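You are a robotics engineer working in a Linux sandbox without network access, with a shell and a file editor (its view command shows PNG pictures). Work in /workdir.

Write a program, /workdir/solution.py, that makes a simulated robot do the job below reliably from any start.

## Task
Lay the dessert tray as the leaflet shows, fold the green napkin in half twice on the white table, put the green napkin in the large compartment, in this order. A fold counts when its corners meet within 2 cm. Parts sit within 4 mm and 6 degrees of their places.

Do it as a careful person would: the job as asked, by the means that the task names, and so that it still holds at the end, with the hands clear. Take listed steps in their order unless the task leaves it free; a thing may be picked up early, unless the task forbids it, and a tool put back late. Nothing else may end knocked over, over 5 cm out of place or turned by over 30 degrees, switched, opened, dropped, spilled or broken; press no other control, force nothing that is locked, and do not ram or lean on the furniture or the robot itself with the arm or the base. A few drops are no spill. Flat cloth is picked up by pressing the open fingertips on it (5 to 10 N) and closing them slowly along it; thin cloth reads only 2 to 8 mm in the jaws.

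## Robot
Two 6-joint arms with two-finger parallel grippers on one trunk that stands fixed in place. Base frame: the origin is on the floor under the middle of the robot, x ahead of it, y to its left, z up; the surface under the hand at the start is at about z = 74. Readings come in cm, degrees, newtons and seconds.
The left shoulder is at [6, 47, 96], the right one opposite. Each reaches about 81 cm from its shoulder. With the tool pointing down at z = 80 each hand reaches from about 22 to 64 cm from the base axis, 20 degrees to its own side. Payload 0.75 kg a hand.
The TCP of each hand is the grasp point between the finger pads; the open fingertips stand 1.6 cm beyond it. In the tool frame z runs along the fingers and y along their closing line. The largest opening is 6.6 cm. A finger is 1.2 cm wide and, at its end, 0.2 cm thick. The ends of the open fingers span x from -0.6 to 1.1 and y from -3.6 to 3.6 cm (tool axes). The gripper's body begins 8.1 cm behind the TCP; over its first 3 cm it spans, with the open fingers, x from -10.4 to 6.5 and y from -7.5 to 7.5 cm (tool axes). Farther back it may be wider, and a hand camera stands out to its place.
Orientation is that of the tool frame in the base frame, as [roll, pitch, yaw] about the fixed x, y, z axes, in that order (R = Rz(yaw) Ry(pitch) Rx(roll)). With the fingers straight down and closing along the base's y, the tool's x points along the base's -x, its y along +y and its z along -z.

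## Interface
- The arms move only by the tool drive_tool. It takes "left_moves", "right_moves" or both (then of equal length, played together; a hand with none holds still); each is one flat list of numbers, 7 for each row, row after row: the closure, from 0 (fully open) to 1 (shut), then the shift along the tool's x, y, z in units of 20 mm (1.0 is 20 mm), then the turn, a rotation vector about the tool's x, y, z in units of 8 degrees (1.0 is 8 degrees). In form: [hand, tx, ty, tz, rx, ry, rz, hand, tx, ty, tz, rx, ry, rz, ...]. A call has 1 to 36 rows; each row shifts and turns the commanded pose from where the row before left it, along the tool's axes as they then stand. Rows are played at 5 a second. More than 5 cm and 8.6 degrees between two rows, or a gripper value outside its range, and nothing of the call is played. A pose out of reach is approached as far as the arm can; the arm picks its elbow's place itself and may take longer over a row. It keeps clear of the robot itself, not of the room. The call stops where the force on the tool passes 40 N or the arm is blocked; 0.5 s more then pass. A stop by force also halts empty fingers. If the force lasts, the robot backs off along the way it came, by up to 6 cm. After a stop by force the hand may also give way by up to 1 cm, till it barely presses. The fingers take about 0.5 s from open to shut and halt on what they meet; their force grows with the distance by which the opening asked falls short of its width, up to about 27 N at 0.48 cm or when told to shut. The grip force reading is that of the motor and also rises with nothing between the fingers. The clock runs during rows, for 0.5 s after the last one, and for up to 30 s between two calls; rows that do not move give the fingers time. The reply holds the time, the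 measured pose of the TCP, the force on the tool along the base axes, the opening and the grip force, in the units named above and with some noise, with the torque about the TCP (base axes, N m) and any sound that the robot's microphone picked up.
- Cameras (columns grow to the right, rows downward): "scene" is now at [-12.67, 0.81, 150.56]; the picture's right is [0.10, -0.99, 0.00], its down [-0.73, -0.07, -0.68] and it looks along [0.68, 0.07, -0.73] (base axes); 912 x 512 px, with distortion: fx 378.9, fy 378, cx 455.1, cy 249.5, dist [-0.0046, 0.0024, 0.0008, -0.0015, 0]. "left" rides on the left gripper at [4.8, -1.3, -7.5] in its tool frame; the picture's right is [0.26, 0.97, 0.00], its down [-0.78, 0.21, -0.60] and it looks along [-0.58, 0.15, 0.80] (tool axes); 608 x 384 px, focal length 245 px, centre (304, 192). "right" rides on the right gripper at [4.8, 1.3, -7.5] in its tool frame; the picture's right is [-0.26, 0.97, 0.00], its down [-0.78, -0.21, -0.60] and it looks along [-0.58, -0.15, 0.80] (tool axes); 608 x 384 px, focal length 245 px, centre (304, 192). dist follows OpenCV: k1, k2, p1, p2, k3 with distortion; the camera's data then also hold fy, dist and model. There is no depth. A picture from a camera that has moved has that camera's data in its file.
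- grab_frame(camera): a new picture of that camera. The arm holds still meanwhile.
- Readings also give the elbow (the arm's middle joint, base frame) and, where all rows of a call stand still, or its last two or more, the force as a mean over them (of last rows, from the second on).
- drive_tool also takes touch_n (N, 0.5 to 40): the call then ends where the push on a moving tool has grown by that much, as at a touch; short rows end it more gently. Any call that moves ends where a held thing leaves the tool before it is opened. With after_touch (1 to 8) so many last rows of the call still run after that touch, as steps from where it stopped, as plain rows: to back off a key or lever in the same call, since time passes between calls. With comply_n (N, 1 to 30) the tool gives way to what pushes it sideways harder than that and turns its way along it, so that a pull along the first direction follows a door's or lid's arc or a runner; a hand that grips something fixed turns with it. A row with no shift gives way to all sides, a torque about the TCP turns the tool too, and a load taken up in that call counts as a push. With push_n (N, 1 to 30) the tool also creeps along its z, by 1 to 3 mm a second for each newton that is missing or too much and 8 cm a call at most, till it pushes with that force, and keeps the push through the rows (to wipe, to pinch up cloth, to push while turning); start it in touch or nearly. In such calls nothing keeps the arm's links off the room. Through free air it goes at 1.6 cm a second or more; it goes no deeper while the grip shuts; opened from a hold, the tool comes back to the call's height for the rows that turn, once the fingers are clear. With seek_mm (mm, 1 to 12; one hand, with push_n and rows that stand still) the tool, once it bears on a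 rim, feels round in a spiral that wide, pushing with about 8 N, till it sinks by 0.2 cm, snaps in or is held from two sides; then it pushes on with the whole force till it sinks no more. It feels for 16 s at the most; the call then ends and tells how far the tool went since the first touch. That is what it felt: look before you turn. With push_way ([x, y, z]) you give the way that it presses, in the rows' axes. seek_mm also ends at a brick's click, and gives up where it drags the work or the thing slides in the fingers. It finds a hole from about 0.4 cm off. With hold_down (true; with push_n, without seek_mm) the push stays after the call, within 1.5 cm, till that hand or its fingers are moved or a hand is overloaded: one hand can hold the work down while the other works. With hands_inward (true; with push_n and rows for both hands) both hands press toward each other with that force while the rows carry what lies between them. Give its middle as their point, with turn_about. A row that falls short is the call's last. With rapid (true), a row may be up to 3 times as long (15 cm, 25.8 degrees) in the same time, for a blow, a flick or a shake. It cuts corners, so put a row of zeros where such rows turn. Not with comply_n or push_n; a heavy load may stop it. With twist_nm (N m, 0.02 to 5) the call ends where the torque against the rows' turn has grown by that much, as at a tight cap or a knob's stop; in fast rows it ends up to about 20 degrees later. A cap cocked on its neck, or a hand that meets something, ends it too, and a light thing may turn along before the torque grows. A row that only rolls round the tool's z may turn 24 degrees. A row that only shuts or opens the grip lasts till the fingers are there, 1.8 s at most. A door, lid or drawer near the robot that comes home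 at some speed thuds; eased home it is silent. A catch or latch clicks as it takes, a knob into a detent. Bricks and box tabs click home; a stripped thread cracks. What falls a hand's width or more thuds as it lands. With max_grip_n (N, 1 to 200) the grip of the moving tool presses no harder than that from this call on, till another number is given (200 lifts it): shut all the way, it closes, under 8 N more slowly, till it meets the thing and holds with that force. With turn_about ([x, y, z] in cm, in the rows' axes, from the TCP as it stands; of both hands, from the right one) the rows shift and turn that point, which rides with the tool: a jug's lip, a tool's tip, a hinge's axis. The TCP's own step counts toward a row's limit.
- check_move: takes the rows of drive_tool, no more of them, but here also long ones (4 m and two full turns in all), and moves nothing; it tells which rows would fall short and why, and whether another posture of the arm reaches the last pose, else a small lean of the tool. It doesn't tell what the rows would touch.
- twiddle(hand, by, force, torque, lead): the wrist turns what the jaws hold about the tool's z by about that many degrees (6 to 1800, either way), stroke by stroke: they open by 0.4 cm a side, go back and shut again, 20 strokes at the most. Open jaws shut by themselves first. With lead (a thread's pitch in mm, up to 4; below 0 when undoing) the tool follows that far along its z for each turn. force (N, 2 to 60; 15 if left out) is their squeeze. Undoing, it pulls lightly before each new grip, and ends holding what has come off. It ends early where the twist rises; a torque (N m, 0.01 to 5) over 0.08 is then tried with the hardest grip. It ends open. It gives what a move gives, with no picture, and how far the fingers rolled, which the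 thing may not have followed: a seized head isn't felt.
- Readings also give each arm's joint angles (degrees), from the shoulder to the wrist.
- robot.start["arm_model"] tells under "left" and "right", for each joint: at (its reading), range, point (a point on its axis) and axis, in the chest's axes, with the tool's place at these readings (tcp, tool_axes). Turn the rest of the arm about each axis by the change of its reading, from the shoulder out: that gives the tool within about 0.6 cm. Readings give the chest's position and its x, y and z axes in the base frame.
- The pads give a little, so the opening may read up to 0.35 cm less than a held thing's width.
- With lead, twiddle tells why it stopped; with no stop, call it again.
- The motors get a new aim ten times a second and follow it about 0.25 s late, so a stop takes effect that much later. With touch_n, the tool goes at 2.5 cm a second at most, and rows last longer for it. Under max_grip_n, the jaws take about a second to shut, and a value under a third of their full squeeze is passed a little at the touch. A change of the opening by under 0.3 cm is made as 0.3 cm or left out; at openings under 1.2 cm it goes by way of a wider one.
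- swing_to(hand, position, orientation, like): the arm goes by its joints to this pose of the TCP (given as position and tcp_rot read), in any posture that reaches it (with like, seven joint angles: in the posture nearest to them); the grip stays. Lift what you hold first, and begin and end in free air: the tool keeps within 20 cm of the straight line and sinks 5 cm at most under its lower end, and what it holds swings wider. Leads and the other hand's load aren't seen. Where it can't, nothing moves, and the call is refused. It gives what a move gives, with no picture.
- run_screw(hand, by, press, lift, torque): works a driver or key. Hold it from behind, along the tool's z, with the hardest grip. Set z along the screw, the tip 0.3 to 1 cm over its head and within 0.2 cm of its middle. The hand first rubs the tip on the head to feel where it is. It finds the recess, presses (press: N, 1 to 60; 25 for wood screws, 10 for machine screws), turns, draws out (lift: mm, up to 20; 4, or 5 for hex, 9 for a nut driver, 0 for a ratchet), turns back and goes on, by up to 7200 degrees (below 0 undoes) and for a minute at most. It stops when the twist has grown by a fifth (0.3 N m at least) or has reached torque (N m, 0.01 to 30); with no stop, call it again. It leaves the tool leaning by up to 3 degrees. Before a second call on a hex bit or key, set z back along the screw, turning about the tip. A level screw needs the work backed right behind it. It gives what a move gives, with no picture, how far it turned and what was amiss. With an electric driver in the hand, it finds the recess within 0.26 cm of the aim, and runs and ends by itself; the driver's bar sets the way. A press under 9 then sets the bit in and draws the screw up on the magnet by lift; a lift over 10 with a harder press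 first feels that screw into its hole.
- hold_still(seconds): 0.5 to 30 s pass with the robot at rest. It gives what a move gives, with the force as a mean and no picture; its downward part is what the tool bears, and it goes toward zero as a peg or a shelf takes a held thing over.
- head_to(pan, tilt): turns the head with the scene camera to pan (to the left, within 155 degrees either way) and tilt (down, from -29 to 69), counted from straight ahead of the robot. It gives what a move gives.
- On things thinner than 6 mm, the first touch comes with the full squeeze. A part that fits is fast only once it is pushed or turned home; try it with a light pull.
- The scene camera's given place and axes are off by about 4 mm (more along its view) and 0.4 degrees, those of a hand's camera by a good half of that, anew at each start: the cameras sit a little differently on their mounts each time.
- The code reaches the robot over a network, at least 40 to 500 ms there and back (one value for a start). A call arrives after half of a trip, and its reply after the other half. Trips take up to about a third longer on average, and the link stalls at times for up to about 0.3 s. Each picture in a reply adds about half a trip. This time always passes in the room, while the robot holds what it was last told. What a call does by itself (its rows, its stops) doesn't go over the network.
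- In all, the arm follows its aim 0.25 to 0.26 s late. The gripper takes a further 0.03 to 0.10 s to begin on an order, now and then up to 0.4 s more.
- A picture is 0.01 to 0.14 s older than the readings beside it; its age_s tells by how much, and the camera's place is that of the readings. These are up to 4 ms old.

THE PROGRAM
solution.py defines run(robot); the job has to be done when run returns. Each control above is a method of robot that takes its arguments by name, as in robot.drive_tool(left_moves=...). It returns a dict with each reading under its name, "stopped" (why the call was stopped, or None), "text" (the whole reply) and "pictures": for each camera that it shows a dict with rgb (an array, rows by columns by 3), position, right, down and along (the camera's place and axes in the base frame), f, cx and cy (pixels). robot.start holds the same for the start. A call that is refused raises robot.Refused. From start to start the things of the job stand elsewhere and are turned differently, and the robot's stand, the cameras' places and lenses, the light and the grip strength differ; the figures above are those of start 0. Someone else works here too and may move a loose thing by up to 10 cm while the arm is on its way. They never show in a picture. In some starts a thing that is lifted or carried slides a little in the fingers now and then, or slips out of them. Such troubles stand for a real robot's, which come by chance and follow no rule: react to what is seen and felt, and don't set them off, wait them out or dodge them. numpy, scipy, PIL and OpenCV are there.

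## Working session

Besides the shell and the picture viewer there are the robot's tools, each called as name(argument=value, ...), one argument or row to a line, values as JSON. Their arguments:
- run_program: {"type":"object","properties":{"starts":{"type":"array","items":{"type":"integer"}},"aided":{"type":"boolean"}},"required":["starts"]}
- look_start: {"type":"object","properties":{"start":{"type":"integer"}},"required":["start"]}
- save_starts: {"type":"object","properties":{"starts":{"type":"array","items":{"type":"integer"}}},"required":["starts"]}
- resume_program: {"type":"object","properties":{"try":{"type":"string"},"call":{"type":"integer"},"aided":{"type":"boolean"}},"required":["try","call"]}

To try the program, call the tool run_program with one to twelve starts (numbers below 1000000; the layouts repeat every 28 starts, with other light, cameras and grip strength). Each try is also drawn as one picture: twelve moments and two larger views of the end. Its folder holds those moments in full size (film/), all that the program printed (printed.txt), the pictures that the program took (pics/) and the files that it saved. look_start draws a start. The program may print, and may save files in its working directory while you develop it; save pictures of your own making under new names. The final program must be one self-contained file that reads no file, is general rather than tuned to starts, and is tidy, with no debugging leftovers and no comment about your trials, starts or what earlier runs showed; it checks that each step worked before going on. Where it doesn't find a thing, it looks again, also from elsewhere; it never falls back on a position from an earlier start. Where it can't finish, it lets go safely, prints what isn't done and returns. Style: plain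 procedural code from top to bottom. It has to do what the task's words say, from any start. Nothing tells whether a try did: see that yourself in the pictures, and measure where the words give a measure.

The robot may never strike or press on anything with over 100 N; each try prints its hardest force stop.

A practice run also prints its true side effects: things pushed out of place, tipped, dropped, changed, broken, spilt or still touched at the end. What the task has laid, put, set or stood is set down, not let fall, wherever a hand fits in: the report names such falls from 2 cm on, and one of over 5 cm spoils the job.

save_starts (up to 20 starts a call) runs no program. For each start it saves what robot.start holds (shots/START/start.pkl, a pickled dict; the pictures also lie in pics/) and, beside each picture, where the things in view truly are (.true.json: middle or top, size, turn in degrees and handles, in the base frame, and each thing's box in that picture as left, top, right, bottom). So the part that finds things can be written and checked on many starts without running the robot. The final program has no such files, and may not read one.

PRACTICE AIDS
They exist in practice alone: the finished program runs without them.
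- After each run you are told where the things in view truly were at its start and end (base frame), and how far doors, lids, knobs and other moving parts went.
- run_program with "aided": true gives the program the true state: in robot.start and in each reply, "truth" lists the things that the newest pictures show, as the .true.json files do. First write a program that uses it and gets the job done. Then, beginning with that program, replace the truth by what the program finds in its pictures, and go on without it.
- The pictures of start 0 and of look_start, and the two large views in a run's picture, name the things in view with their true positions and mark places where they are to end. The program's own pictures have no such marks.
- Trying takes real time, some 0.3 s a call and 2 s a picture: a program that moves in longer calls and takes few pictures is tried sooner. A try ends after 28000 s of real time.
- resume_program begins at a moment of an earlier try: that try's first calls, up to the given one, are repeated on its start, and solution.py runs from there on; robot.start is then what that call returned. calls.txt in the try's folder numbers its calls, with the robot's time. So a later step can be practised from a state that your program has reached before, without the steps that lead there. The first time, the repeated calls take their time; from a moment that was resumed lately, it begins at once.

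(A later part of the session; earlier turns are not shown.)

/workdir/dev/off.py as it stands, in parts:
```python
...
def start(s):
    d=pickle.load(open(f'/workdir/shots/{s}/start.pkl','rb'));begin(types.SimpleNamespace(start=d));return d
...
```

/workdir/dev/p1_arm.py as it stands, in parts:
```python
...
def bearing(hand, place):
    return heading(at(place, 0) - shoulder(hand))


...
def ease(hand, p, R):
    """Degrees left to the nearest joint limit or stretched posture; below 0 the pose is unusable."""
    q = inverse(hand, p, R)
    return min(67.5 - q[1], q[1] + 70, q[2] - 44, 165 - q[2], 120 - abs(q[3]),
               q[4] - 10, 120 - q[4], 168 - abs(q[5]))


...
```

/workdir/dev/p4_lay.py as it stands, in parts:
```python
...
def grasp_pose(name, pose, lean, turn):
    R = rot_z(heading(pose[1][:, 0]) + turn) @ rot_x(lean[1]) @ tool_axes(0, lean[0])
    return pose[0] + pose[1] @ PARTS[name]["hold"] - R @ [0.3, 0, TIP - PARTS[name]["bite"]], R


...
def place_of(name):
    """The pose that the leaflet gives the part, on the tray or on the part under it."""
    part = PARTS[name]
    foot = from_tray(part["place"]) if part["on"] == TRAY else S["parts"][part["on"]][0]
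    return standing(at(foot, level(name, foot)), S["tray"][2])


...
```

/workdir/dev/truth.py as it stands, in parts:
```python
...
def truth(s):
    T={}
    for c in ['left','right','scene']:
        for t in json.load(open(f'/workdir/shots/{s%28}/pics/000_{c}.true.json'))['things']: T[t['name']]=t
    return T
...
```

```bash
cd /workdir; cat dev/p4_lay.py
```

```text
# ---------------------------------------------------------------- room for the hands

class Unfinished(Exception):
    """A step of the job that could not be done."""


def disc(radius):
    return cv2.getStructuringElement(cv2.MORPH_ELLIPSE, (2 * int(round(radius / CELL)) + 1,) * 2)


def on_map(layer, points):
    cells = np.clip(np.round((points[..., :2] - MAP_ORIGIN) / CELL), 0, np.array(MAP_XY.shape[:2]) - 1).astype(int)
    return layer[cells[..., 0], cells[..., 1]]


def spine(name, pose):
    """The points round which a part's radius sweeps its footprint."""
    return pose[0] + np.outer(np.arange(-5, 6) if name == SPOON else [0], pose[1][:, 0])


def relief(without=None):
    """A map of how high things stand."""
    local = in_tray(np.dstack([MAP_XY, MAP_XY[..., 0]]))[..., :2]
    inside = (TRAY_HALF - abs(local)).min(-1)
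    top = np.where((inside > 0.9) & (abs(local[..., 1] + 3.8) > 0.4), TRAY_FLOOR, 2.0) * (inside > 0)
    for name, pose in S["parts"].items():
        for point in spine(name, pose) if name != without else []:
            covered = norm(MAP_XY - point[:2]) < PARTS[name]["radius"]
            top[covered] = np.maximum(top[covered], point[2] + PARTS[name]["height"] - TABLE)
            if name == GLASS:
                top[norm(MAP_XY - point[:2]) < 2.55] -= 1.05
    if without != NAPKIN:
        top = np.maximum(top, np.minimum(1.5 * CELL * ndimage.distance_transform_edt(S["napkin"]), 6))
    local = (MAP_XY - S["leaflet"][:2]) @ rot_z(S["leaflet"][2])[:2, :2]
    top = np.maximum(top, np.clip(1.9 * (local[..., 0] + 1.5), 0, 27) * (abs(local[..., 1]) < 22))
    return np.float32(TABLE + np.where(MAP_XY[..., 0] < 19, 10, top))


def hand_points(opening):
    """Points on the fingers, the camera and the gripper's body (tool frame); the fingertips come first."""
    points = []
    for back in (0, 1, 2, 3, 4.5, 6, 8):
        thick, broad = min(0.2 + 0.43 * back, 2.3), min(0.5 + 0.28 * back, 2.4)
        points += [(0.25 + x, s * (opening / 2 + y), TIP - back)
                   for x in (-broad, 0, broad) for y in (0, thick) for s in (-1, 1)]
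    points += [(x, y, -7.2) for x in (3.5, 6.5) for y in (-3, 0, 3)]
    points += [(x, y, -8.1) for x in (-3, 0, 3) for y in np.linspace(-7.5, 7.5, 7)]
    points += [(x, y, z) for x in (-10.4, -7, 4) for y in (-3, 0, 3) for z in (-8.1, -12, -16)]
    return np.array(points)


def within_reach(hand, p, R):
    """The pose, drawn back as far as the arm's length and the leaflet demand."""
    for _ in range(40):
        body = p + hand_points(OPENING) @ R.T
        if inverse(hand, p, R)[2] < 42:
            p = p - 0.5 * unit(at(p - 20 * R[:, 2] - shoulder(hand), 0))
        elif (before_leaflet(body) + 0.5 * np.minimum(body[:, 2] - TABLE, 30)).min() < 2.5:
            p = p - [0.5, 0, 0]
        else:
            break
    return p, R


def travel(goals, over=TABLE + 12):
    """Take empty hands to their poses above all that stands on the table; the other hand makes way."""
    park(*[hand for hand in SIDE if hand not in goals])
    routes = {}
    for hand, (p, R) in goals.items():
        p0, R0 = tcp(hand)
        height = over if norm(p - p0) > 2 or norm(turn_of(R0.T @ R)) > 10 else 0
        routes[hand] = [within_reach(hand, at(q, max(q[2], height)), Q) if height else (q, Q)
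                        for q, Q in [(p0, R0)] + way(hand, p, R)] + [(p, R)]
    for _ in range(3):
        if not move(routes, step=3.5, rest=1):
            return
        routes = {hand: way(hand, *routes[hand][-2]) + routes[hand][-1:] for hand in routes}
    raise Unfinished("an arm is blocked")


# ---------------------------------------------------------------- looking round

def napkin_mask(pic):
    mask = ndimage.binary_closing((pic["green"] > 0.1) & (pic["fingers"] == 0), iterations=3)
    labels, count = ndimage.label(mask)
    if count == 0:
        return mask
    return ndimage.binary_fill_holes(labels == 1 + np.bincount(labels.ravel())[1:].argmax())


def overview(pan=0.0):
    """A scene picture with both hands out of the way."""
    park(*SIDE)
    if S.get("pan") != pan:
        S["pan"], S["reply"] = pan, S["robot"].head_to(pan=pan, tilt=50)
    return look("scene")


def move_tray(tray):
    """Note the tray's new place, to which what stands on it has gone along."""
    for name, (p, R) in S["parts"].items():
        if on_tray(p):
            S["parts"][name] = from_tray(in_tray(p), tray), rot_z(tray[2] - S["tray"][2]) @ R
    S["tray"] = tray


def take_stock(names, pan=0.0):
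    """Find the tray, the napkin and these parts anew with the scene camera; returns the parts that were seen."""
    pic = overview(pan)
    tray, leaflet = find_tray(pic), find_leaflet(pic)
    if tray is not None and norm(from_tray(TRAY_POINTS, tray) - from_tray(TRAY_POINTS)).max() > 1:
        move_tray(tray)
    if leaflet is not None:
        S["leaflet"] = leaflet
    S["napkin"] = from_above(pic, napkin_mask(pic), TABLE + 0.5) > 0.5
    found = find_parts(pic, names)
    S["parts"].update(found)
    return found


def viewpoint(hand, target, R, distance):
    """The TCP's place from which the hand's camera sees the target just above the fingertips."""
    return target - R @ (S["mount"][hand][0] + distance * np.array([-0.4, 0.11 * SIDE[hand], 0.91]))


def survey():
    """Find the tray, calibrate the robot on views of it, and find the other things."""
    for pan in (0.0, -15.0, -30.0, 15.0):
        pics = [overview(pan)]
        S["tray"], S["leaflet"] = find_tray(pics[0]), find_leaflet(pics[0])
        if S["tray"] is not None and S["leaflet"] is not None:
            break
    else:
        raise Unfinished("the tray or the leaflet is nowhere to be seen")
    middle = from_tray([0, -6, 1])
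    views, out = [], bearing("right", middle)
    for roll, lean, distance in ((140, 0, 26), (70, 15, 26), (0, 0, 30), (0, 25, 28), (-70, 0, 26), (-140, 20, 26)):
        turns = [tool_axes(out + roll, lean + more, out) for more in (0, 15, 30)]
        views.append(("right", [(viewpoint("right", middle, R, distance), R) for R in turns]))
    for place, lean, roll in (((45, 30, 100), 30, 0), ((36, 3, 92), 0, 0), ((42, -3, 92), 35, 0),
                              ((40, -2, 96), 35, 50), ((32, -8, 96), 35, -50), ((32, -8, 96), 40, -110)):
        toward = heading(middle - place)
        views.append(("left", [(np.array(place, float), tool_axes(toward + roll, lean, toward))]))
    for hand, poses in views:
        for p, R in [pose for pose in poses if ease(hand, *pose) > 2][:1]:
            travel({hand: within_reach(hand, p, R)})
            pics.append(look(hand))
    calibrate(pics)
    S["napkin"] = from_above(pics[0], napkin_mask(pics[0]), TABLE + 0.5) > 0.5


# ---------------------------------------------------------------- choosing grasps

TURNS = np.arange(0, 360, 15)                   # of the hand about the upright, counted from the part's heading
MARGINS = ((0.0, 1000), (0.5, 6), (1.0, 2), (2.0, 0.7))     # what it costs to pass a thing closer than that


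def leans(name):
    """The leans, forward and sideways, with which the fingers can hold the part."""
    return list(itertools.product(range(-40, 51, 10), (-24, -16, -8, 0, 8, 16, 24) if name == SPOON else (0,)))


def grasp_pose(name, pose, lean, turn):
    R = rot_z(heading(pose[1][:, 0]) + turn) @ rot_x(lean[1]) @ tool_axes(0, lean[0])
    return pose[0] + pose[1] @ PARTS[name]["hold"] - R @ [0.3, 0, TIP - PARTS[name]["bite"]], R


def jaw_gap(name, in_place):
    """How far the jaws open round the part; among its neighbours on the tray there is less room."""
    return min(PARTS[name]["wide"] + (0.8 if in_place else 1.8), OPENING)


def grasp_costs(name, pose, reliefs, in_place=False):
    """How awkward each grasp of the part is, by hand, lean and turn; 1000 and more cannot be done."""
    points = hand_points(jaw_gap(name, in_place))
    back = TIP - points[:, 2]
    costs = np.full((2, len(leans(name)), len(TURNS)), 1000.0)
    for (i, lean), (j, turn) in itertools.product(enumerate(leans(name)), enumerate(TURNS)):
        if name == SPOON and turn % 180:
            continue
        p, R = grasp_pose(name, pose, lean, turn)
        body = p + points @ R.T
        cost = (lean[0] / (13 if in_place and name in (CHERRY, LID) else 25)) ** 2 + (lean[1] / 7) ** 2 + 0.5 * (lean[0] < 0)
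        cost += sum(price for (margin, price), top in zip(MARGINS, reliefs)
                    if (body[:, 2] + 0.3 - (margin + 0.6) * np.minimum(back / 8, 1) < on_map(top, body)).any())
        if name == JUG:
            cost += np.interp(abs(wrap(turn)), (0, 30, 45, 60, 120, 135, 180), (0, 0.2, 1, 1000, 1000, 4, 3))
        for k, hand in enumerate(SIDE):
            spare = ease(hand, p, R) if norm(p - shoulder(hand)) < 80 else -1
            if spare > 0:
                costs[k, i, j] = cost + 4 * np.exp(-spare / 10)
    return costs


def plan_move(name, target):
    """The hand, the grasp and where to set the part down: at the target, or where it can be taken better."""
    top, pose = relief(without=name), S["parts"][name]
    reliefs = [cv2.dilate(top, disc(margin)) for margin, _ in MARGINS]
    in_place = norm(pose[0] - target[0]) < 1.5

    def pair(take, put):
        if name in (JUG, SPOON):
            k, i, j = np.unravel_index((take + put).argmin(), take.shape)
            return take[k, i, j] + put[k, i, j], k, i, j, j
        k, i = np.unravel_index((take.min(2) + put.min(2)).argmin(), take.shape[:2])
        return take[k, i].min() + put[k, i].min(), k, i, take[k, i].argmin(), put[k, i].argmin()

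    take, put = grasp_costs(name, pose, reliefs, in_place), grasp_costs(name, target, reliefs, True)
    best = (*pair(take, put), target)
    room = CELL * ndimage.distance_transform_edt((top == TABLE) & (MAP_XY[..., 0] > S["edge"] + 1))
    spots = [at(spot, TABLE) for spot in MAP_XY[48:150:16, 200:380:16].reshape(-1, 2)
             if on_map(room, spot) > (7 if name == SPOON else PARTS[name]["radius"] + 2)
             and norm(spot - pose[0][:2]) > 2]
    for spot in sorted(spots, key=lambda spot: norm(spot[:2] - [32, -4]))[:12] if best[0] > 5 else []:
        there = grasp_costs(name, standing(spot - at(PARTS[name]["hold"], 0)), reliefs)
        for shift, yaw in enumerate(TURNS if name in (JUG, SPOON) else [0]):
            stop = standing(spot - at(rot_z(yaw) @ PARTS[name]["hold"], 0), yaw)
            (first, *grasp), second = pair(take, np.roll(there, -shift, 2)), pair(np.roll(there, -shift, 2), put)[0]
            if first + second + 5 < best[0] and on_map(room, spine(name, stop)).min() > 2.5:
                best = (first + second + 5, *grasp, stop)
    cost, k, i, j, j_put, goal = best
    S["cost"] = cost
    if cost >= 1000:
        raise Unfinished(f"no hand can bring the {name} to its place")
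    return list(SIDE)[k], leans(name)[i], TURNS[j], (goal[0], goal[1] @ rot_z(TURNS[j_put] - TURNS[j]))


# ---------------------------------------------------------------- laying the tray

# Where the part is aimed (tool frame), try after try, till it sinks into its ring.
NUDGES = [(0, 0), (0.1, 0), (-0.12, 0), (0, 0.12), (0, -0.12), (0.22, 0), (-0.24, 0)]


def look_by_tray(hand):
    """A hand's picture whose viewpoint is taken from the tray in it; None if the tray is not where it was."""
    pic = look(hand)
    hidden = pic["fingers"].copy()
    for name, pose in S["parts"].items():
        wall = turned((PARTS[name]["radius"] + 0.1, 0), (PARTS[name]["radius"] + 0.1, PARTS[name]["height"]))
        pixels = project(pic, (spine(name, pose)[:, None] + wall @ pose[1].T).reshape(-1, 3))
        pixels = pixels[pixels[:, 0] > -1e4]
        if len(pixels):
            cv2.fillConvexPoly(hidden, cv2.convexHull(np.int32(pixels)), 1.0)
    tray, (place, axes), matches = fit_tray({**pic, "fingers": hidden}, S["tray"], (10, 6, 4, 3), (0.1, 0.25))
    expected = np.sum(sample(hidden, project(pic, from_tray(TRAY_POINTS[TRAY_KINDS > 0])), 1) == 0)
    S["matches"] = len(matches[0]), int(expected), from_tray((place - at(tray, TABLE)) @ rot_z(tray[2])) - pic["eye"][0]
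    if len(matches[0]) < max(10, 0.4 * expected):
        return None
    if norm(S["matches"][2]) > 0.35:
        move_tray(tray)
    pic["eye"] = from_tray((place - at(tray, TABLE)) @ rot_z(tray[2])), rot_z(S["tray"][2] - tray[2]) @ axes
    return pic


def tool_in(pic):
    """The tool's pose according to the picture's viewpoint."""
    offset, turn = mount(pic["camera"], S["error"][pic["camera"]])
    R = pic["eye"][1] @ turn.T
    return pic["eye"][0] - R @ offset, R


def locate(pic, name):
    """Measure a standing part in a hand's picture, searching for it if it has gone; tells whether it is seen."""
    p, R = S["parts"][name]
    pose, fit = fit_part([pic], name, (at(p, level(name, p)), R), on_table(name))
    if fit < 0.45:
        pose = find_parts(pic, [name]).get(name)
        if pose is None:
            return False
        pose, fit = fit_part([pic], name, pose, on_table(name))
    note("locate", name, pose[0] - S["parts"][name][0], fit)
    if name == JUG:
        spout, seen = find_spout(pic, pose)
        if seen or abs(wrap(spout - heading(pose[1][:, 0]))) > 90:
            pose = standing(pose[0], spout)
        note("spout", spout, seen)
    S["parts"][name] = pose
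    return fit >= 0.35


def grip(hand, squeeze):
    set_jaws([hand], 0, max_grip_n=squeeze)
    drive({hand: [[1, 0, 0, 0, 0, 0, 0]] * 2})


def withdraw(hand, distance=8.0):
    p, R = tcp(hand)
    move({hand: [(p + 1.2 * UP - 0.6 * R[:, 2], R), within_reach(hand, p + UP - distance * R[:, 2], R)]},
         step=1.5, rest=1)


def pick(name, hand, lean, turn):
    """Take the part with this grasp; tells whether it is held."""
    part, planned = PARTS[name], S["parts"][name]
    p, R = grasp_pose(name, planned, lean, turn)
    travel({hand: within_reach(hand, p - 9 * R[:, 2], R)})
    set_jaws([hand], jaw_gap(name, on_tray(p)))
    for back in (part["height"] - part["hold"][2] + part["bite"] + 1.2, 0.8, None):
        if not locate(look(hand), name):
            S["lost"] = True
        now = S["parts"][name]
        if S.get("lost") or norm(now[0] - planned[0]) > 1.2 or norm(turn_of(now[1].T @ planned[1])) > 12:
            withdraw(hand, 9 - (p - tcp(hand)[0]) @ R[:, 2])
            return False
        p, R = grasp_pose(name, now, lean, turn)
        if back:
            move({hand: [(p - back * R[:, 2], R)]}, step=1.0, rest=1)
        settle(hand, p - (back if back and back > 1 else 0) * R[:, 2], within=0.12)
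    note("grasp off", (tcp(hand)[0] - p) @ R)
    grip(hand, part["squeeze"])
    note("width", width(hand))
    if abs(width(hand) - part["wide"] + 0.15) > 0.55:
        set_jaws([hand], jaw_gap(name, on_tray(p)))
        withdraw(hand)
        return False
    p, R = tcp(hand)
    held = R.T @ (now[0] - p), R.T @ now[1]
    S["held"] = held[0] - [0, (held[0] + held[1] @ part["hold"])[1], 0], held[1]
    return True


def holds(hand, name):
    return width(hand) > 0.55 * PARTS[name]["wide"]


def watch_held(hand, name, by_tray):
    """Measure how the part sits in the fingers; returns the tool's pose as the picture gives it, or None."""
    p, R = tcp(hand)
    S["parts"][name] = p + R @ S["held"][0], R @ S["held"][1]
    pic = look_by_tray(hand) if by_tray else look(hand)
    if pic is None:
        return None
    p, R = tool_in(pic)
    if name == LID:                             # it has the jug's colour
        pic["fingers"] = np.maximum(pic["fingers"], cv2.dilate(silhouette(pic, JUG, S["parts"][JUG]), np.ones((5, 5))))
    pose, fit = fit_part([pic], name, (p + R @ S["held"][0], R @ S["held"][1]),
                         [0.3, 0.2, 0.1, 0, 1.0, 3.0 * (name == SPOON)], (0.8, 0.4, 0.2, 0.12), R)
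    if name == JUG:
        spout, seen = find_spout(pic, pose)
        note("spout", wrap(spout - heading(pose[1][:, 0])), seen)
        if seen and abs(wrap(spout - heading(pose[1][:, 0]))) < 25:
            pose = pose[0], rot_z(0.7 * wrap(spout - heading(pose[1][:, 0]))) @ pose[1]
    note("held", R.T @ (pose[0] - p) - S["held"][0], turn_of(R.T @ pose[1] @ S["held"][1].T), fit, S.get("matches") if by_tray else "")
    if fit > 0.3:
        S["held"] = R.T @ (pose[0] - p), R.T @ pose[1]
    return p, R


def carrying_pose(goal, above):
    """The tool's pose that holds the part so far above the goal."""
    R = goal[1] @ S["held"][1].T
    return goal[0] + above * UP - R @ S["held"][0], R


def carry(hand, name, goal):
    """Bring the held part over its goal, no higher than what stands in the way demands."""
    top, (p0, R0) = cv2.dilate(relief(without=name), disc(1.5)), tcp(hand)
    foot = spine(name, S["held"])[:, None] + turned((0, 0), (PARTS[name]["radius"], 0))[::3] @ S["held"][1].T
    points = np.vstack([hand_points(width(hand)), foot.reshape(-1, 3)])
    p1, R1 = carrying_pose(goal, 2.2)
    routes = []
    for detour in (0, -5, 5, -10, 10):
        aside = detour * unit(np.cross(p1 - p0, UP))
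        route = [(p + aside * np.sin(np.pi * k / 24), R) for k, (p, R) in enumerate([(p0, R0)] + way(hand, p1, R1, 24))]
        height = max((on_map(top, p + points @ R.T) - points @ R[2]).max() for p, R in route)
        height = np.clip(height + 1.5, max(p0[2] + 2, p1[2]), TABLE + 18)
        if detour == 0 or min(ease(hand, at(p, height), R) for p, R in route) > 0:
            routes.append((height + 0.15 * abs(detour), [within_reach(hand, at(p, height), R) for p, R in route]))
    route = min(routes, key=lambda route: route[0])[1]
    move({hand: route[:1]}, step=1.0)
    for leg in (route[4:13:4], route[16::4], [(p1, R1)]):
        if holds(hand, name):
            move({hand: leg}, step=2.0 if len(leg) > 1 else 1.0, rest=1)


def put(name, hand, goal):
    """Set the held part down at the goal, steered by what the hand's camera shows of it and of the tray."""
    by_tray, origin = on_tray(goal[0]), S["parts"][name]
    carry(hand, name, goal)
    for nudge, above in itertools.product(NUDGES if by_tray else NUDGES[:1], (1.5, 0.7, -0.08)):
        if not holds(hand, name):
            break
        seen, (p0, R0) = watch_held(hand, name, by_tray), tcp(hand)
        if seen is None and above > 1 and not on_tray(origin[0]):
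            S["lost"] = True                    # the tray has gone: put the part back and look for it
            note("no tray", S["matches"])
            return put(name, hand, origin)
        p, R = seen or (p0, R0)
        aim = p0 + R0 @ R.T @ (goal[0] - p) + R0 @ at(nudge, 0), R0 @ R.T @ goal[1]
        note("put", p + R @ S["held"][0] - goal[0], turn_of(R @ S["held"][1] @ goal[1].T))
        if above > 1:
            follow({hand: [carrying_pose(aim, above)]}, rest=1, spread=4)
            continue
        short = settle(hand, aim[0] + above * UP, -UP, S["held"][0], 0.06 if by_tray and above > 0 else 0.12)
        if above < 0:
            note("down", tcp(hand)[0] + tcp(hand)[1] @ S["held"][0] - aim[0])
            if short < 0.25 or not by_tray or nudge == NUDGES[-1]:
                break
            move({hand: [(tcp(hand)[0] + 2.2 * UP, R0)]}, step=1.0, rest=1)
    if not holds(hand, name):
        note("DROPPED")
        S["lost"] = True
    S["parts"][name], S["held"] = goal, None
    set_jaws([hand], jaw_gap(name, by_tray))
    withdraw(hand)


def place_of(name):
    """The pose that the leaflet gives the part, on the tray or on the part under it."""
    part = PARTS[name]
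    foot = from_tray(part["place"]) if part["on"] == TRAY else S["parts"][part["on"]][0]
    return standing(at(foot, level(name, foot)), S["tray"][2])


def side_view(hand, name, away_from):
    """A pose from which the hand's camera sees the part aslant, unhidden and from another side."""
    target, top = S["parts"][name][0] + PARTS[name]["height"] * UP, cv2.dilate(relief(without=name), disc(1.5))
    views = []
    for yaw, lean in itertools.product(TURNS, (0, 15, 30)):
        R, ray = tool_axes(yaw, lean), tool_axes(yaw, 42)[:, 2]
        p = target - 21 * ray - R @ (S["mount"][hand][0] * [1, 0, 1])
        p[2] = max(p[2], TABLE + 11)
        sight, body = np.linspace(target - 7 * ray, target - 20 * ray, 14), p + hand_points(OPENING) @ R.T
        if ease(hand, p, R) > 0 and (body[:, 2] > on_map(top, body)).all():
            hidden = (sight[:, 2] - 2 < on_map(top, sight)).any()
            views.append((100 * hidden + abs(abs(wrap(yaw - away_from)) - 90) + 200 / (ease(hand, p, R) + 5), p, R))
    return min(views, key=lambda view: view[0])[1:] if views else tcp(hand)


def sits_right(name, hand):
    """Look from two sides whether the part that the hand has just left sits level in its place."""
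    set_jaws([hand], OPENING)
    first = look_by_tray(hand)
    if first is None or not locate(first, name):
        S["lost"] = True
        return False
    travel({hand: side_view(hand, name, heading(-tcp(hand)[1][:, 0]))})
    pics = [pic for pic in (first, look_by_tray(hand)) if pic]
    (p, R), fit = fit_part(pics, name, S["parts"][name], [0.5, 0.5, 0.4, 0 if name == SPOON else 8, 8, 5 * (name == SPOON)],
                           (0.6, 0.3, 0.2, 0.15), S["parts"][name][1])
    foot, axes = place_of(name)
    top = np.multiply(PARTS[name]["hold"], UP)
    off, tilt = p + R @ top - top - foot, np.degrees(np.arccos(min(R[2, 2], 1)))
    yaw = heading(R[:, 0])
    if name == JUG:
        spout, seen = find_spout(first, standing(p + 5 * (R[:, 2] - UP)))
        yaw = spout if seen else yaw
    S["parts"][name] = standing(foot + at(off, 0), yaw)
    note("sits", name, off, "tilt", tilt, "yaw", wrap(yaw - S["tray"][2]), "fit", fit, len(pics))
    return (norm(off[:2]) < 0.27 and off[2] < 0.25 and (tilt < 5 or name == CHERRY)
            and (name not in (JUG, SPOON) or abs(wrap(yaw - S["tray"][2])) < 3.5))


def lay(name, waiting):
    """Bring one part to its place, by way of a free spot on the table if one grasp cannot do it."""
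    for attempt in range(10):
        if S.pop("lost", False) or name not in S["parts"]:
            take_stock(waiting)
        if name not in S["parts"]:
            continue
        hand, lean, turn, goal = plan_move(name, place_of(name))
        note("PLAN", name, hand, lean, turn, goal[0], S["cost"])
        if pick(name, hand, lean, turn):
            put(name, hand, goal)
            if on_tray(goal[0]) and not S.get("lost") and sits_right(name, hand):
                return
    raise Unfinished(f"the {name} is not in its place")
```

```bash
cd /workdir/dev; cat t10.py off.py res.sh v.py lg.py rep.py util.py truth.py
```

```text
from off import *
import time
for s in range(28):
    d=start(s);T=truth(s);t=T['dessert tray'];S['tray']=np.array([*t['centre'][:2],t['yaw']])
    lf=T.get('dessert tray leaflet',dict(centre=[75,10],yaw=-90));S['leaflet']=at(at(lf['centre'],0)-9.65*rot_z(lf['yaw']+90)[:,0],lf['yaw']+90)
    S['edge']=T['white table']['top'][0]-31.3 if 'white table' in T else 26;sc=prepare('scene',d['pictures']['scene']);S['napkin']=from_above(sc,napkin_mask(sc),74.5)>.5
    S['parts']={n:standing(at(T[n]['centre'],74),T[n]['yaw']) for n in PARTS if n in T};o=[];t0=time.time()
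    for n in list(S['parts']):
        x=n[-3:]+':'
        for k in range(3):
            try: h,l,tu,g=plan_move(n,place_of(n))
            except Unfinished: x+='FAIL';S['parts'][n]=place_of(n);break
            x+=f"{h[0]}{l[0]}{'/%d'%l[1] if l[1] else ''}{'b' if n==JUG and abs(wrap(tu))>90 else ''}({S['cost']:.0f})";S['parts'][n]=g
            if on_tray(g[0]): break
        o.append(x)
    print(s,*o,round(time.time()-t0))
"""offline helpers"""
import devrun,types,os
from util import *
G=devrun.load(*[p for p in ['p1_arm','p2_see','p3_parts','p4_lay','p5_cloth','p6_run'] if os.path.exists(f'/workdir/dev/{p}.py')]);globals().update({k:v for k,v in G.items() if not k.startswith('__')})
def start(s):
    d=pickle.load(open(f'/workdir/shots/{s}/start.pkl','rb'));begin(types.SimpleNamespace(start=d));return d
def prep(p,restore=False):
    if restore: S.update(pickle.loads(p['S']))
    S['reply']=p['r'];return prepare(p['cam'],p)
#!/bin/bash
# summary of runs with prefix $1
for d in /workdir/runs/$1_start*; do echo "== ${d##*/} $(grep ^real $d/out.txt) plans $(grep -c PLAN $d/out.txt) puts $(grep -c ' put ' $d/out.txt)"; grep -e UNFIN -e STOP -e DROP -e 'no tray' -e Error $d/out.txt | cut -c1-110 | head -6; grep RESULT $d/out.txt | cut -c8- | tr '\n' '|'; echo; done
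"""v.py run n1 n2 ... : pictures with the program's beliefs; flag z = zoom"""
from off import *
import sys
def draw(raw):
    q=prep(raw,True);im=np.uint8(np.clip(q['rgb'][...,::-1]*210,0,255)).copy()
    for n,pose in S.get('parts',{}).items():
        for h,_ in hulls(q,n,pose):
            if h.min()>-5000: cv2.polylines(im,[np.int32(h*8)],True,(0,255,0),1,cv2.LINE_AA,3)
    cs,_=cv2.findContours(np.uint8(q['fingers']>0),cv2.RETR_LIST,cv2.CHAIN_APPROX_NONE);cv2.drawContours(im,cs,-1,(0,0,255),1)
    if q['camera']=='scene': im=im[70:454,150:758].copy()
    return cv2.putText(im,f"{raw['n']} {raw['who'].split('>')[-2]}",(5,20),0,.6,(0,255,255),2)
if __name__=='__main__':
    ims=[]
    for a in sys.argv[1:]:
        if '_' in a: P={p['n']:p for p in pics(a)};continue
        ims.append(draw(P[min(k for k in P if k>=int(a))]))
    mont(ims,3 if len(ims)!=4 else 2,'a.png')
"""lg.py run a b: calls"""
from off import *
import sys
run,a,b=sys.argv[1],int(sys.argv[2]),int(sys.argv[3])
for e in pickle.load(open(f'/workdir/runs/{run}/log.pkl','rb')):
    if e[0]=='pic':
        if e[3]['n']<=b: S.update(pickle.loads(e[3]['S']))
        continue
    if a<=e[4]<=b:
        S['reply']=r=e[3]
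        for h in SIDE:
            if h+'_moves' in e[1]:
                m=np.reshape(e[1][h+'_moves'],(-1,7));print(e[4],e[2].replace('>follow>drive','')[-22:],h[0],len(m),'cmd',tcp(h)[1]@m[:,1:4].sum(0)*2,'tcp',tcp(h)[0],'F',np.round(r[h+'_force']).astype(int),'w',r[h+'_gripper_width'],r[h+'_grip_force'],(r['stopped'] or '')[:25])
def rep(f,*pairs):
    s=open(f).read()
    for a,b in zip(pairs[::2],pairs[1::2]):
        if isinstance(a,tuple):
            i=s.index(a[0]);j=s.index(a[1],i+1) if a[1] else len(s);s=s[:i]+b+s[j:]
        else:
            assert a in s,a;s=s.replace(a,b)
    open(f,'w').write(s)
import pickle,cv2,numpy as np,glob
from mont import mont
from truth import truth
def pics(run,cam=None,tag=None):
    out=[]
    for e in pickle.load(open(f'/workdir/runs/{run}/log.pkl','rb')):
        if e[0]=='pic' and (cam is None or e[1]==cam) and (tag is None or str(e[2]).startswith(tag)):
            q=dict(e[3]);q['rgb']=cv2.imdecode(q['rgb'],1);q['cam']=e[1];q['tag']=e[2];q['r']=e[4];q['truth']={t['name']:t for t in e[5] or []};out.append(q)
    return out
def bgr(p): return np.ascontiguousarray(p['rgb'][...,::-1])
np.set_printoptions(precision=2,suppress=True,linewidth=200)
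import json,pickle,numpy as np
def truth(s):
    T={}
    for c in ['left','right','scene']:
        for t in json.load(open(f'/workdir/shots/{s%28}/pics/000_{c}.true.json'))['things']: T[t['name']]=t
    return T
if __name__=='__main__':
  for s in range(28):
    T=truth(s);o=[]
    for n in ['mousse glass','cherry','cream jug','jug lid','macaron','small spoon']:
        if n not in T: o.append('--');continue
        c=np.array(T[n]['centre'][:2]);o.append(f"{n.split()[-1][:3]} {np.linalg.norm(c-[6,47]):.0f}/{np.linalg.norm(c-[6,-47]):.0f}")
    t=T['dessert tray'];a=np.radians(t['yaw']);v=np.array([-np.sin(a),np.cos(a)]);c=np.array(t['centre'][:2])
    print(s,' '.join(o),'| tray',c,t['yaw'],'spoonplace %.0f comp %.0f'%(np.linalg.norm(c-14*v-[6,-47]),np.linalg.norm(c+7.2*v-[6,-47])),T.get('white table',{}).get('top'),T.get('dessert tray leaflet',{}).get('centre'))
```

View /workdir/start0/pics/000_scene.png

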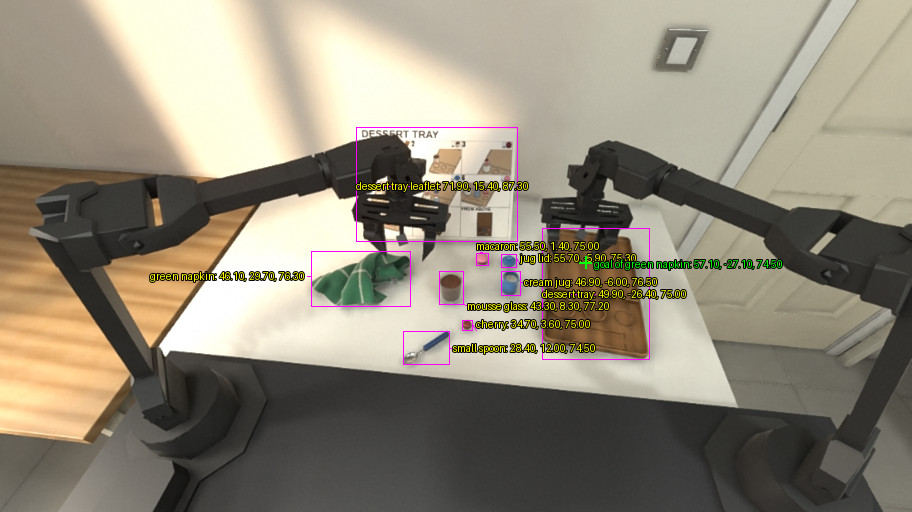

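```bash
cd /workdir/dev; python truth.py; cat > t13.py <<'E'
from off import *
for s in (5,23):
    d=start(s);T=truth(s);t=T['dessert tray'];S['tray']=np.array([*t['centre'][:2],t['yaw']])
    g=place_of(SPOON);print(s,g[0],bearing('right',g[0]),S['tray'])
    for tu in (0,180):
        for l1 in range(-40,41,8):
            print(tu,l1,[ (l0,int(ease('right',*grasp_pose(SPOON,g,(l0,l1),tu)))) for l0 in range(-50,61,10) if ease('right',*grasp_pose(SPOON,g,(l0,l1),tu))>-10])
E
python t13.py
```

```text
0 gla 54/67 che 52/58 jug 67/58 lid 73/64 mac 67/69 spo 42/63 | tray [ 49.9 -26.4] -95.0 spoonplace 37 comp 55 [52.5, 10.0, 74.0] [71.9, 15.4, 87.3]
1 gla 69/62 che 80/66 jug 75/35 lid 62/65 mac 78/57 spo 57/54 | tray [ 54.5 -40.3] 4.0 spoonplace 50 comp 50 [62.5, 0.0, 74.0] None
2 gla 65/52 che 75/49 jug 59/46 lid 74/59 mac 69/61 spo 70/41 | tray [ 37.9 -40.8] 178.0 spoonplace 38 comp 32 [52.5, 0.0, 74.0] [74.2, 2.2, 87.3]
3 gla 68/46 che 69/70 jug 78/56 lid 68/55 mac 72/64 spo 58/54 | tray [ 44.5 -46.2] -172.0 spoonplace 39 comp 40 [57.5, -5.0, 74.0] None
4 gla 60/65 che 64/75 jug 77/73 lid 70/83 mac 49/65 spo 59/56 | tray [ 52.4 -30.1] 178.0 spoonplace 56 comp 47 [62.5, 10.0, 74.0] None
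5 gla 57/57 che 72/61 jug 60/67 lid 51/68 mac 63/50 spo 50/52 | tray [ 57.8 -28.3] 75.0 spoonplace 67 comp 49 [52.5, 10.0, 74.0] None
6 gla 65/77 che 68/70 jug 55/53 lid 70/58 mac 64/64 spo 69/48 | tray [ 50.7 -35.6] -100.0 spoonplace 34 comp 53 [57.5, 5.0, 74.0] [75.3, 13.2, 87.3]
7 gla 60/70 che 57/77 jug 68/78 lid 80/70 mac 70/73 spo 47/66 | tray [ 51.2 -25.5] -88.0 spoonplace 38 comp 57 [62.5, 10.0, 74.0] None
8 gla 60/69 che 70/69 jug 63/43 lid 67/56 mac 72/62 spo 52/56 | tray [ 54. -35.] -80.0 spoonplace 36 comp 57 [57.5, 5.0, 74.0] None
9 gla 75/71 che 74/59 jug 55/69 lid 53/52 mac 68/62 spo 55/57 | tray [ 51.4 -35.3] -18.0 spoonplace 41 comp 51 [57.5, 5.0, 74.0] [77.6, 15.2, 87.3]
10 gla 66/72 che 77/54 jug 70/57 lid 60/62 mac 79/70 spo 50/64 | tray [ 57.2 -34.3] -89.0 spoonplace 39 comp 60 [57.5, 10.0, 74.0] None
11 gla 63/60 che 52/71 jug 60/46 lid 61/73 mac 47/68 spo 40/63 | tray [ 48.8 -26.7] -87.0 spoonplace 35 comp 54 [52.5, 10.0, 74.0] [71.2, 11.6, 87.3]
12 gla 87/56 che 75/45 jug 70/54 lid 76/60 mac 60/61 spo 54/52 | tray [ 48.6 -44.9] 87.0 spoonplace 57 comp 35 [52.5, 0.0, 74.0] [75.0, 1.5, 87.3]
13 gla 56/62 che 63/58 jug 69/62 lid 63/66 mac 73/70 spo 66/45 | tray [ 61.4 -30.6] -91.0 spoonplace 45 comp 65 [57.5, 5.0, 74.0] None
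14 gla 54/53 che 81/61 jug 70/38 lid 79/55 mac 78/46 spo 69/52 | tray [ 51.4 -42.1] -86.0 spoonplace 32 comp 53 [57.5, -5.0, 74.0] None
15 gla 56/76 che 69/77 jug 45/74 lid 75/68 mac 55/65 spo 53/55 | tray [ 39.2 -25.6] -177.0 spoonplace 48 comp 36 None None
16 gla 73/59 che 61/56 jug 62/65 lid 78/54 mac 52/55 spo 74/43 | tray [ 45.5 -36.1] -91.0 spoonplace 28 comp 48 [52.5, 0.0, 74.0] [72.3, -0.5, 87.3]
17 gla 74/69 che 67/80 jug 64/64 lid 56/81 mac 47/71 spo 54/56 | tray [ 55.3 -23.9] -102.0 spoonplace 44 comp 60 [57.5, 15.0, 74.0] [76.0, 17.2, 87.3]
18 gla 56/61 che 55/77 jug 62/53 lid 71/65 mac 48/67 spo 49/56 | tray [ 48.3 -28.4] -180.0 spoonplace 53 comp 44 [52.5, 10.0, 74.0] [72.1, 20.6, 87.3]
19 gla 64/70 che 88/70 jug 70/59 lid 56/59 mac 58/64 spo 62/47 | tray [ 41.5 -35.6] -178.0 spoonplace 43 comp 36 None None
20 gla 48/64 che 72/55 jug 42/72 lid 69/65 mac 58/49 spo 58/68 | tray [ 49.3 -33.7] -91.0 spoonplace 32 comp 52 [52.5, 10.0, 74.0] [73.6, 15.6, 87.3]
21 gla 76/45 che 76/54 jug 82/50 lid 56/47 mac 89/63 spo 52/57 | tray [ 48.5 -42.2] -101.0 spoonplace 30 comp 50 [57.5, -5.0, 74.0] [68.1, 6.3, 87.3]
22 gla 66/54 che 69/66 jug 85/62 lid 76/68 mac 74/43 spo 77/52 | tray [ 52.1 -37.4] -98.0 spoonplace 34 comp 54 [62.5, 0.0, 74.0] None
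23 gla 70/44 che 68/53 jug 82/57 lid 79/65 mac 72/67 spo 69/33 | tray [ 58.2 -38.3] 80.0 spoonplace 66 comp 46 [52.5, 0.0, 74.0] [74.3, 7.5, 87.3]
24 gla 65/69 che 54/53 jug 58/56 lid 70/62 mac 74/67 spo 43/59 | tray [ 54.7 -26.5] -94.0 spoonplace 41 comp 59 [52.5, 10.0, 74.0] [74.1, 10.0, 87.3]
25 gla 72/59 che 81/67 jug 51/70 lid 67/77 mac 75/39 spo 63/65 | tray [ 53.8 -35. ] 175.0 spoonplace 55 comp 47 [62.5, 5.0, 74.0] None
26 gla 74/64 che 84/65 jug 79/45 lid 81/55 mac 63/56 spo 71/40 | tray [ 48.6 -42.6] -80.0 spoonplace 29 comp 50 [57.5, -5.0, 74.0] None
27 gla 63/45 che 68/66 jug 77/48 lid 82/65 mac 71/72 spo 52/62 | tray [ 48.1 -41.1] -94.0 spoonplace 29 comp 50 [57.5, 5.0, 74.0] None
5 [ 72.29 -32.18  74.6 ] 12.600323081666303 [ 57.8 -28.3  75. ]
0 -40 [(-10, 1), (0, 7), (10, 8), (20, 0), (30, 6), (40, 8), (50, 4), (60, -1)]
0 -32 [(0, 4), (10, 8), (20, 10), (30, 9), (40, 7), (50, 3), (60, -2)]
0 -24 [(10, 2), (20, 6), (30, 6), (40, 4), (50, 0), (60, -5)]
0 -16 [(20, -6), (30, -1), (40, 0), (50, -3), (60, -9)]
0 -8 []
0 0 []
0 8 []
0 16 []
0 24 []
0 32 []
0 40 []
180 -40 []
180 -32 []
180 -24 []
180 -16 []
180 -8 []
180 0 []
180 8 []
180 16 [(-50, -4), (-40, 0), (-30, 0), (-20, -5)]
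180 24 [(-50, 0), (-40, 4), (-30, 6), (-20, 6), (-10, 3), (0, -7)]
180 32 [(-50, 2), (-40, 6), (-30, 9), (-20, 10), (-10, 9), (0, 5), (10, -6)]
180 40 [(-50, 3), (-40, 8), (-30, 6), (-20, 0), (-10, 8), (0, 8), (10, 2)]
23 [ 72.97 -40.9   74.6 ] 5.200286187037521 [ 58.2 -38.3  80. ]
0 -40 [(-20, 2), (-10, 7), (0, 10), (10, 4), (20, 8), (30, 9), (40, 4), (50, -1)]
0 -32 [(-20, -7), (-10, 4), (0, 8), (10, 9), (20, 9), (30, 6), (40, 2), (50, -4)]
0 -24 [(0, -2), (10, 2), (20, 4), (30, 2), (40, -2)]
0 -16 []
0 -8 []
0 0 []
0 8 []
0 16 []
0 24 []
0 32 []
0 40 []
180 -40 []
180 -32 []
180 -24 []
180 -16 []
180 -8 []
180 0 []
180 8 []
180 16 []
180 24 [(-40, -4), (-30, 1), (-20, 4), (-10, 3), (0, 0)]
180 32 [(-50, -5), (-40, 1), (-30, 6), (-20, 8), (-10, 9), (0, 8), (10, 5), (20, -5)]
180 40 [(-50, -2), (-40, 3), (-30, 8), (-20, 9), (-10, 4), (0, 10), (10, 8), (20, 3), (30, -9)]
```

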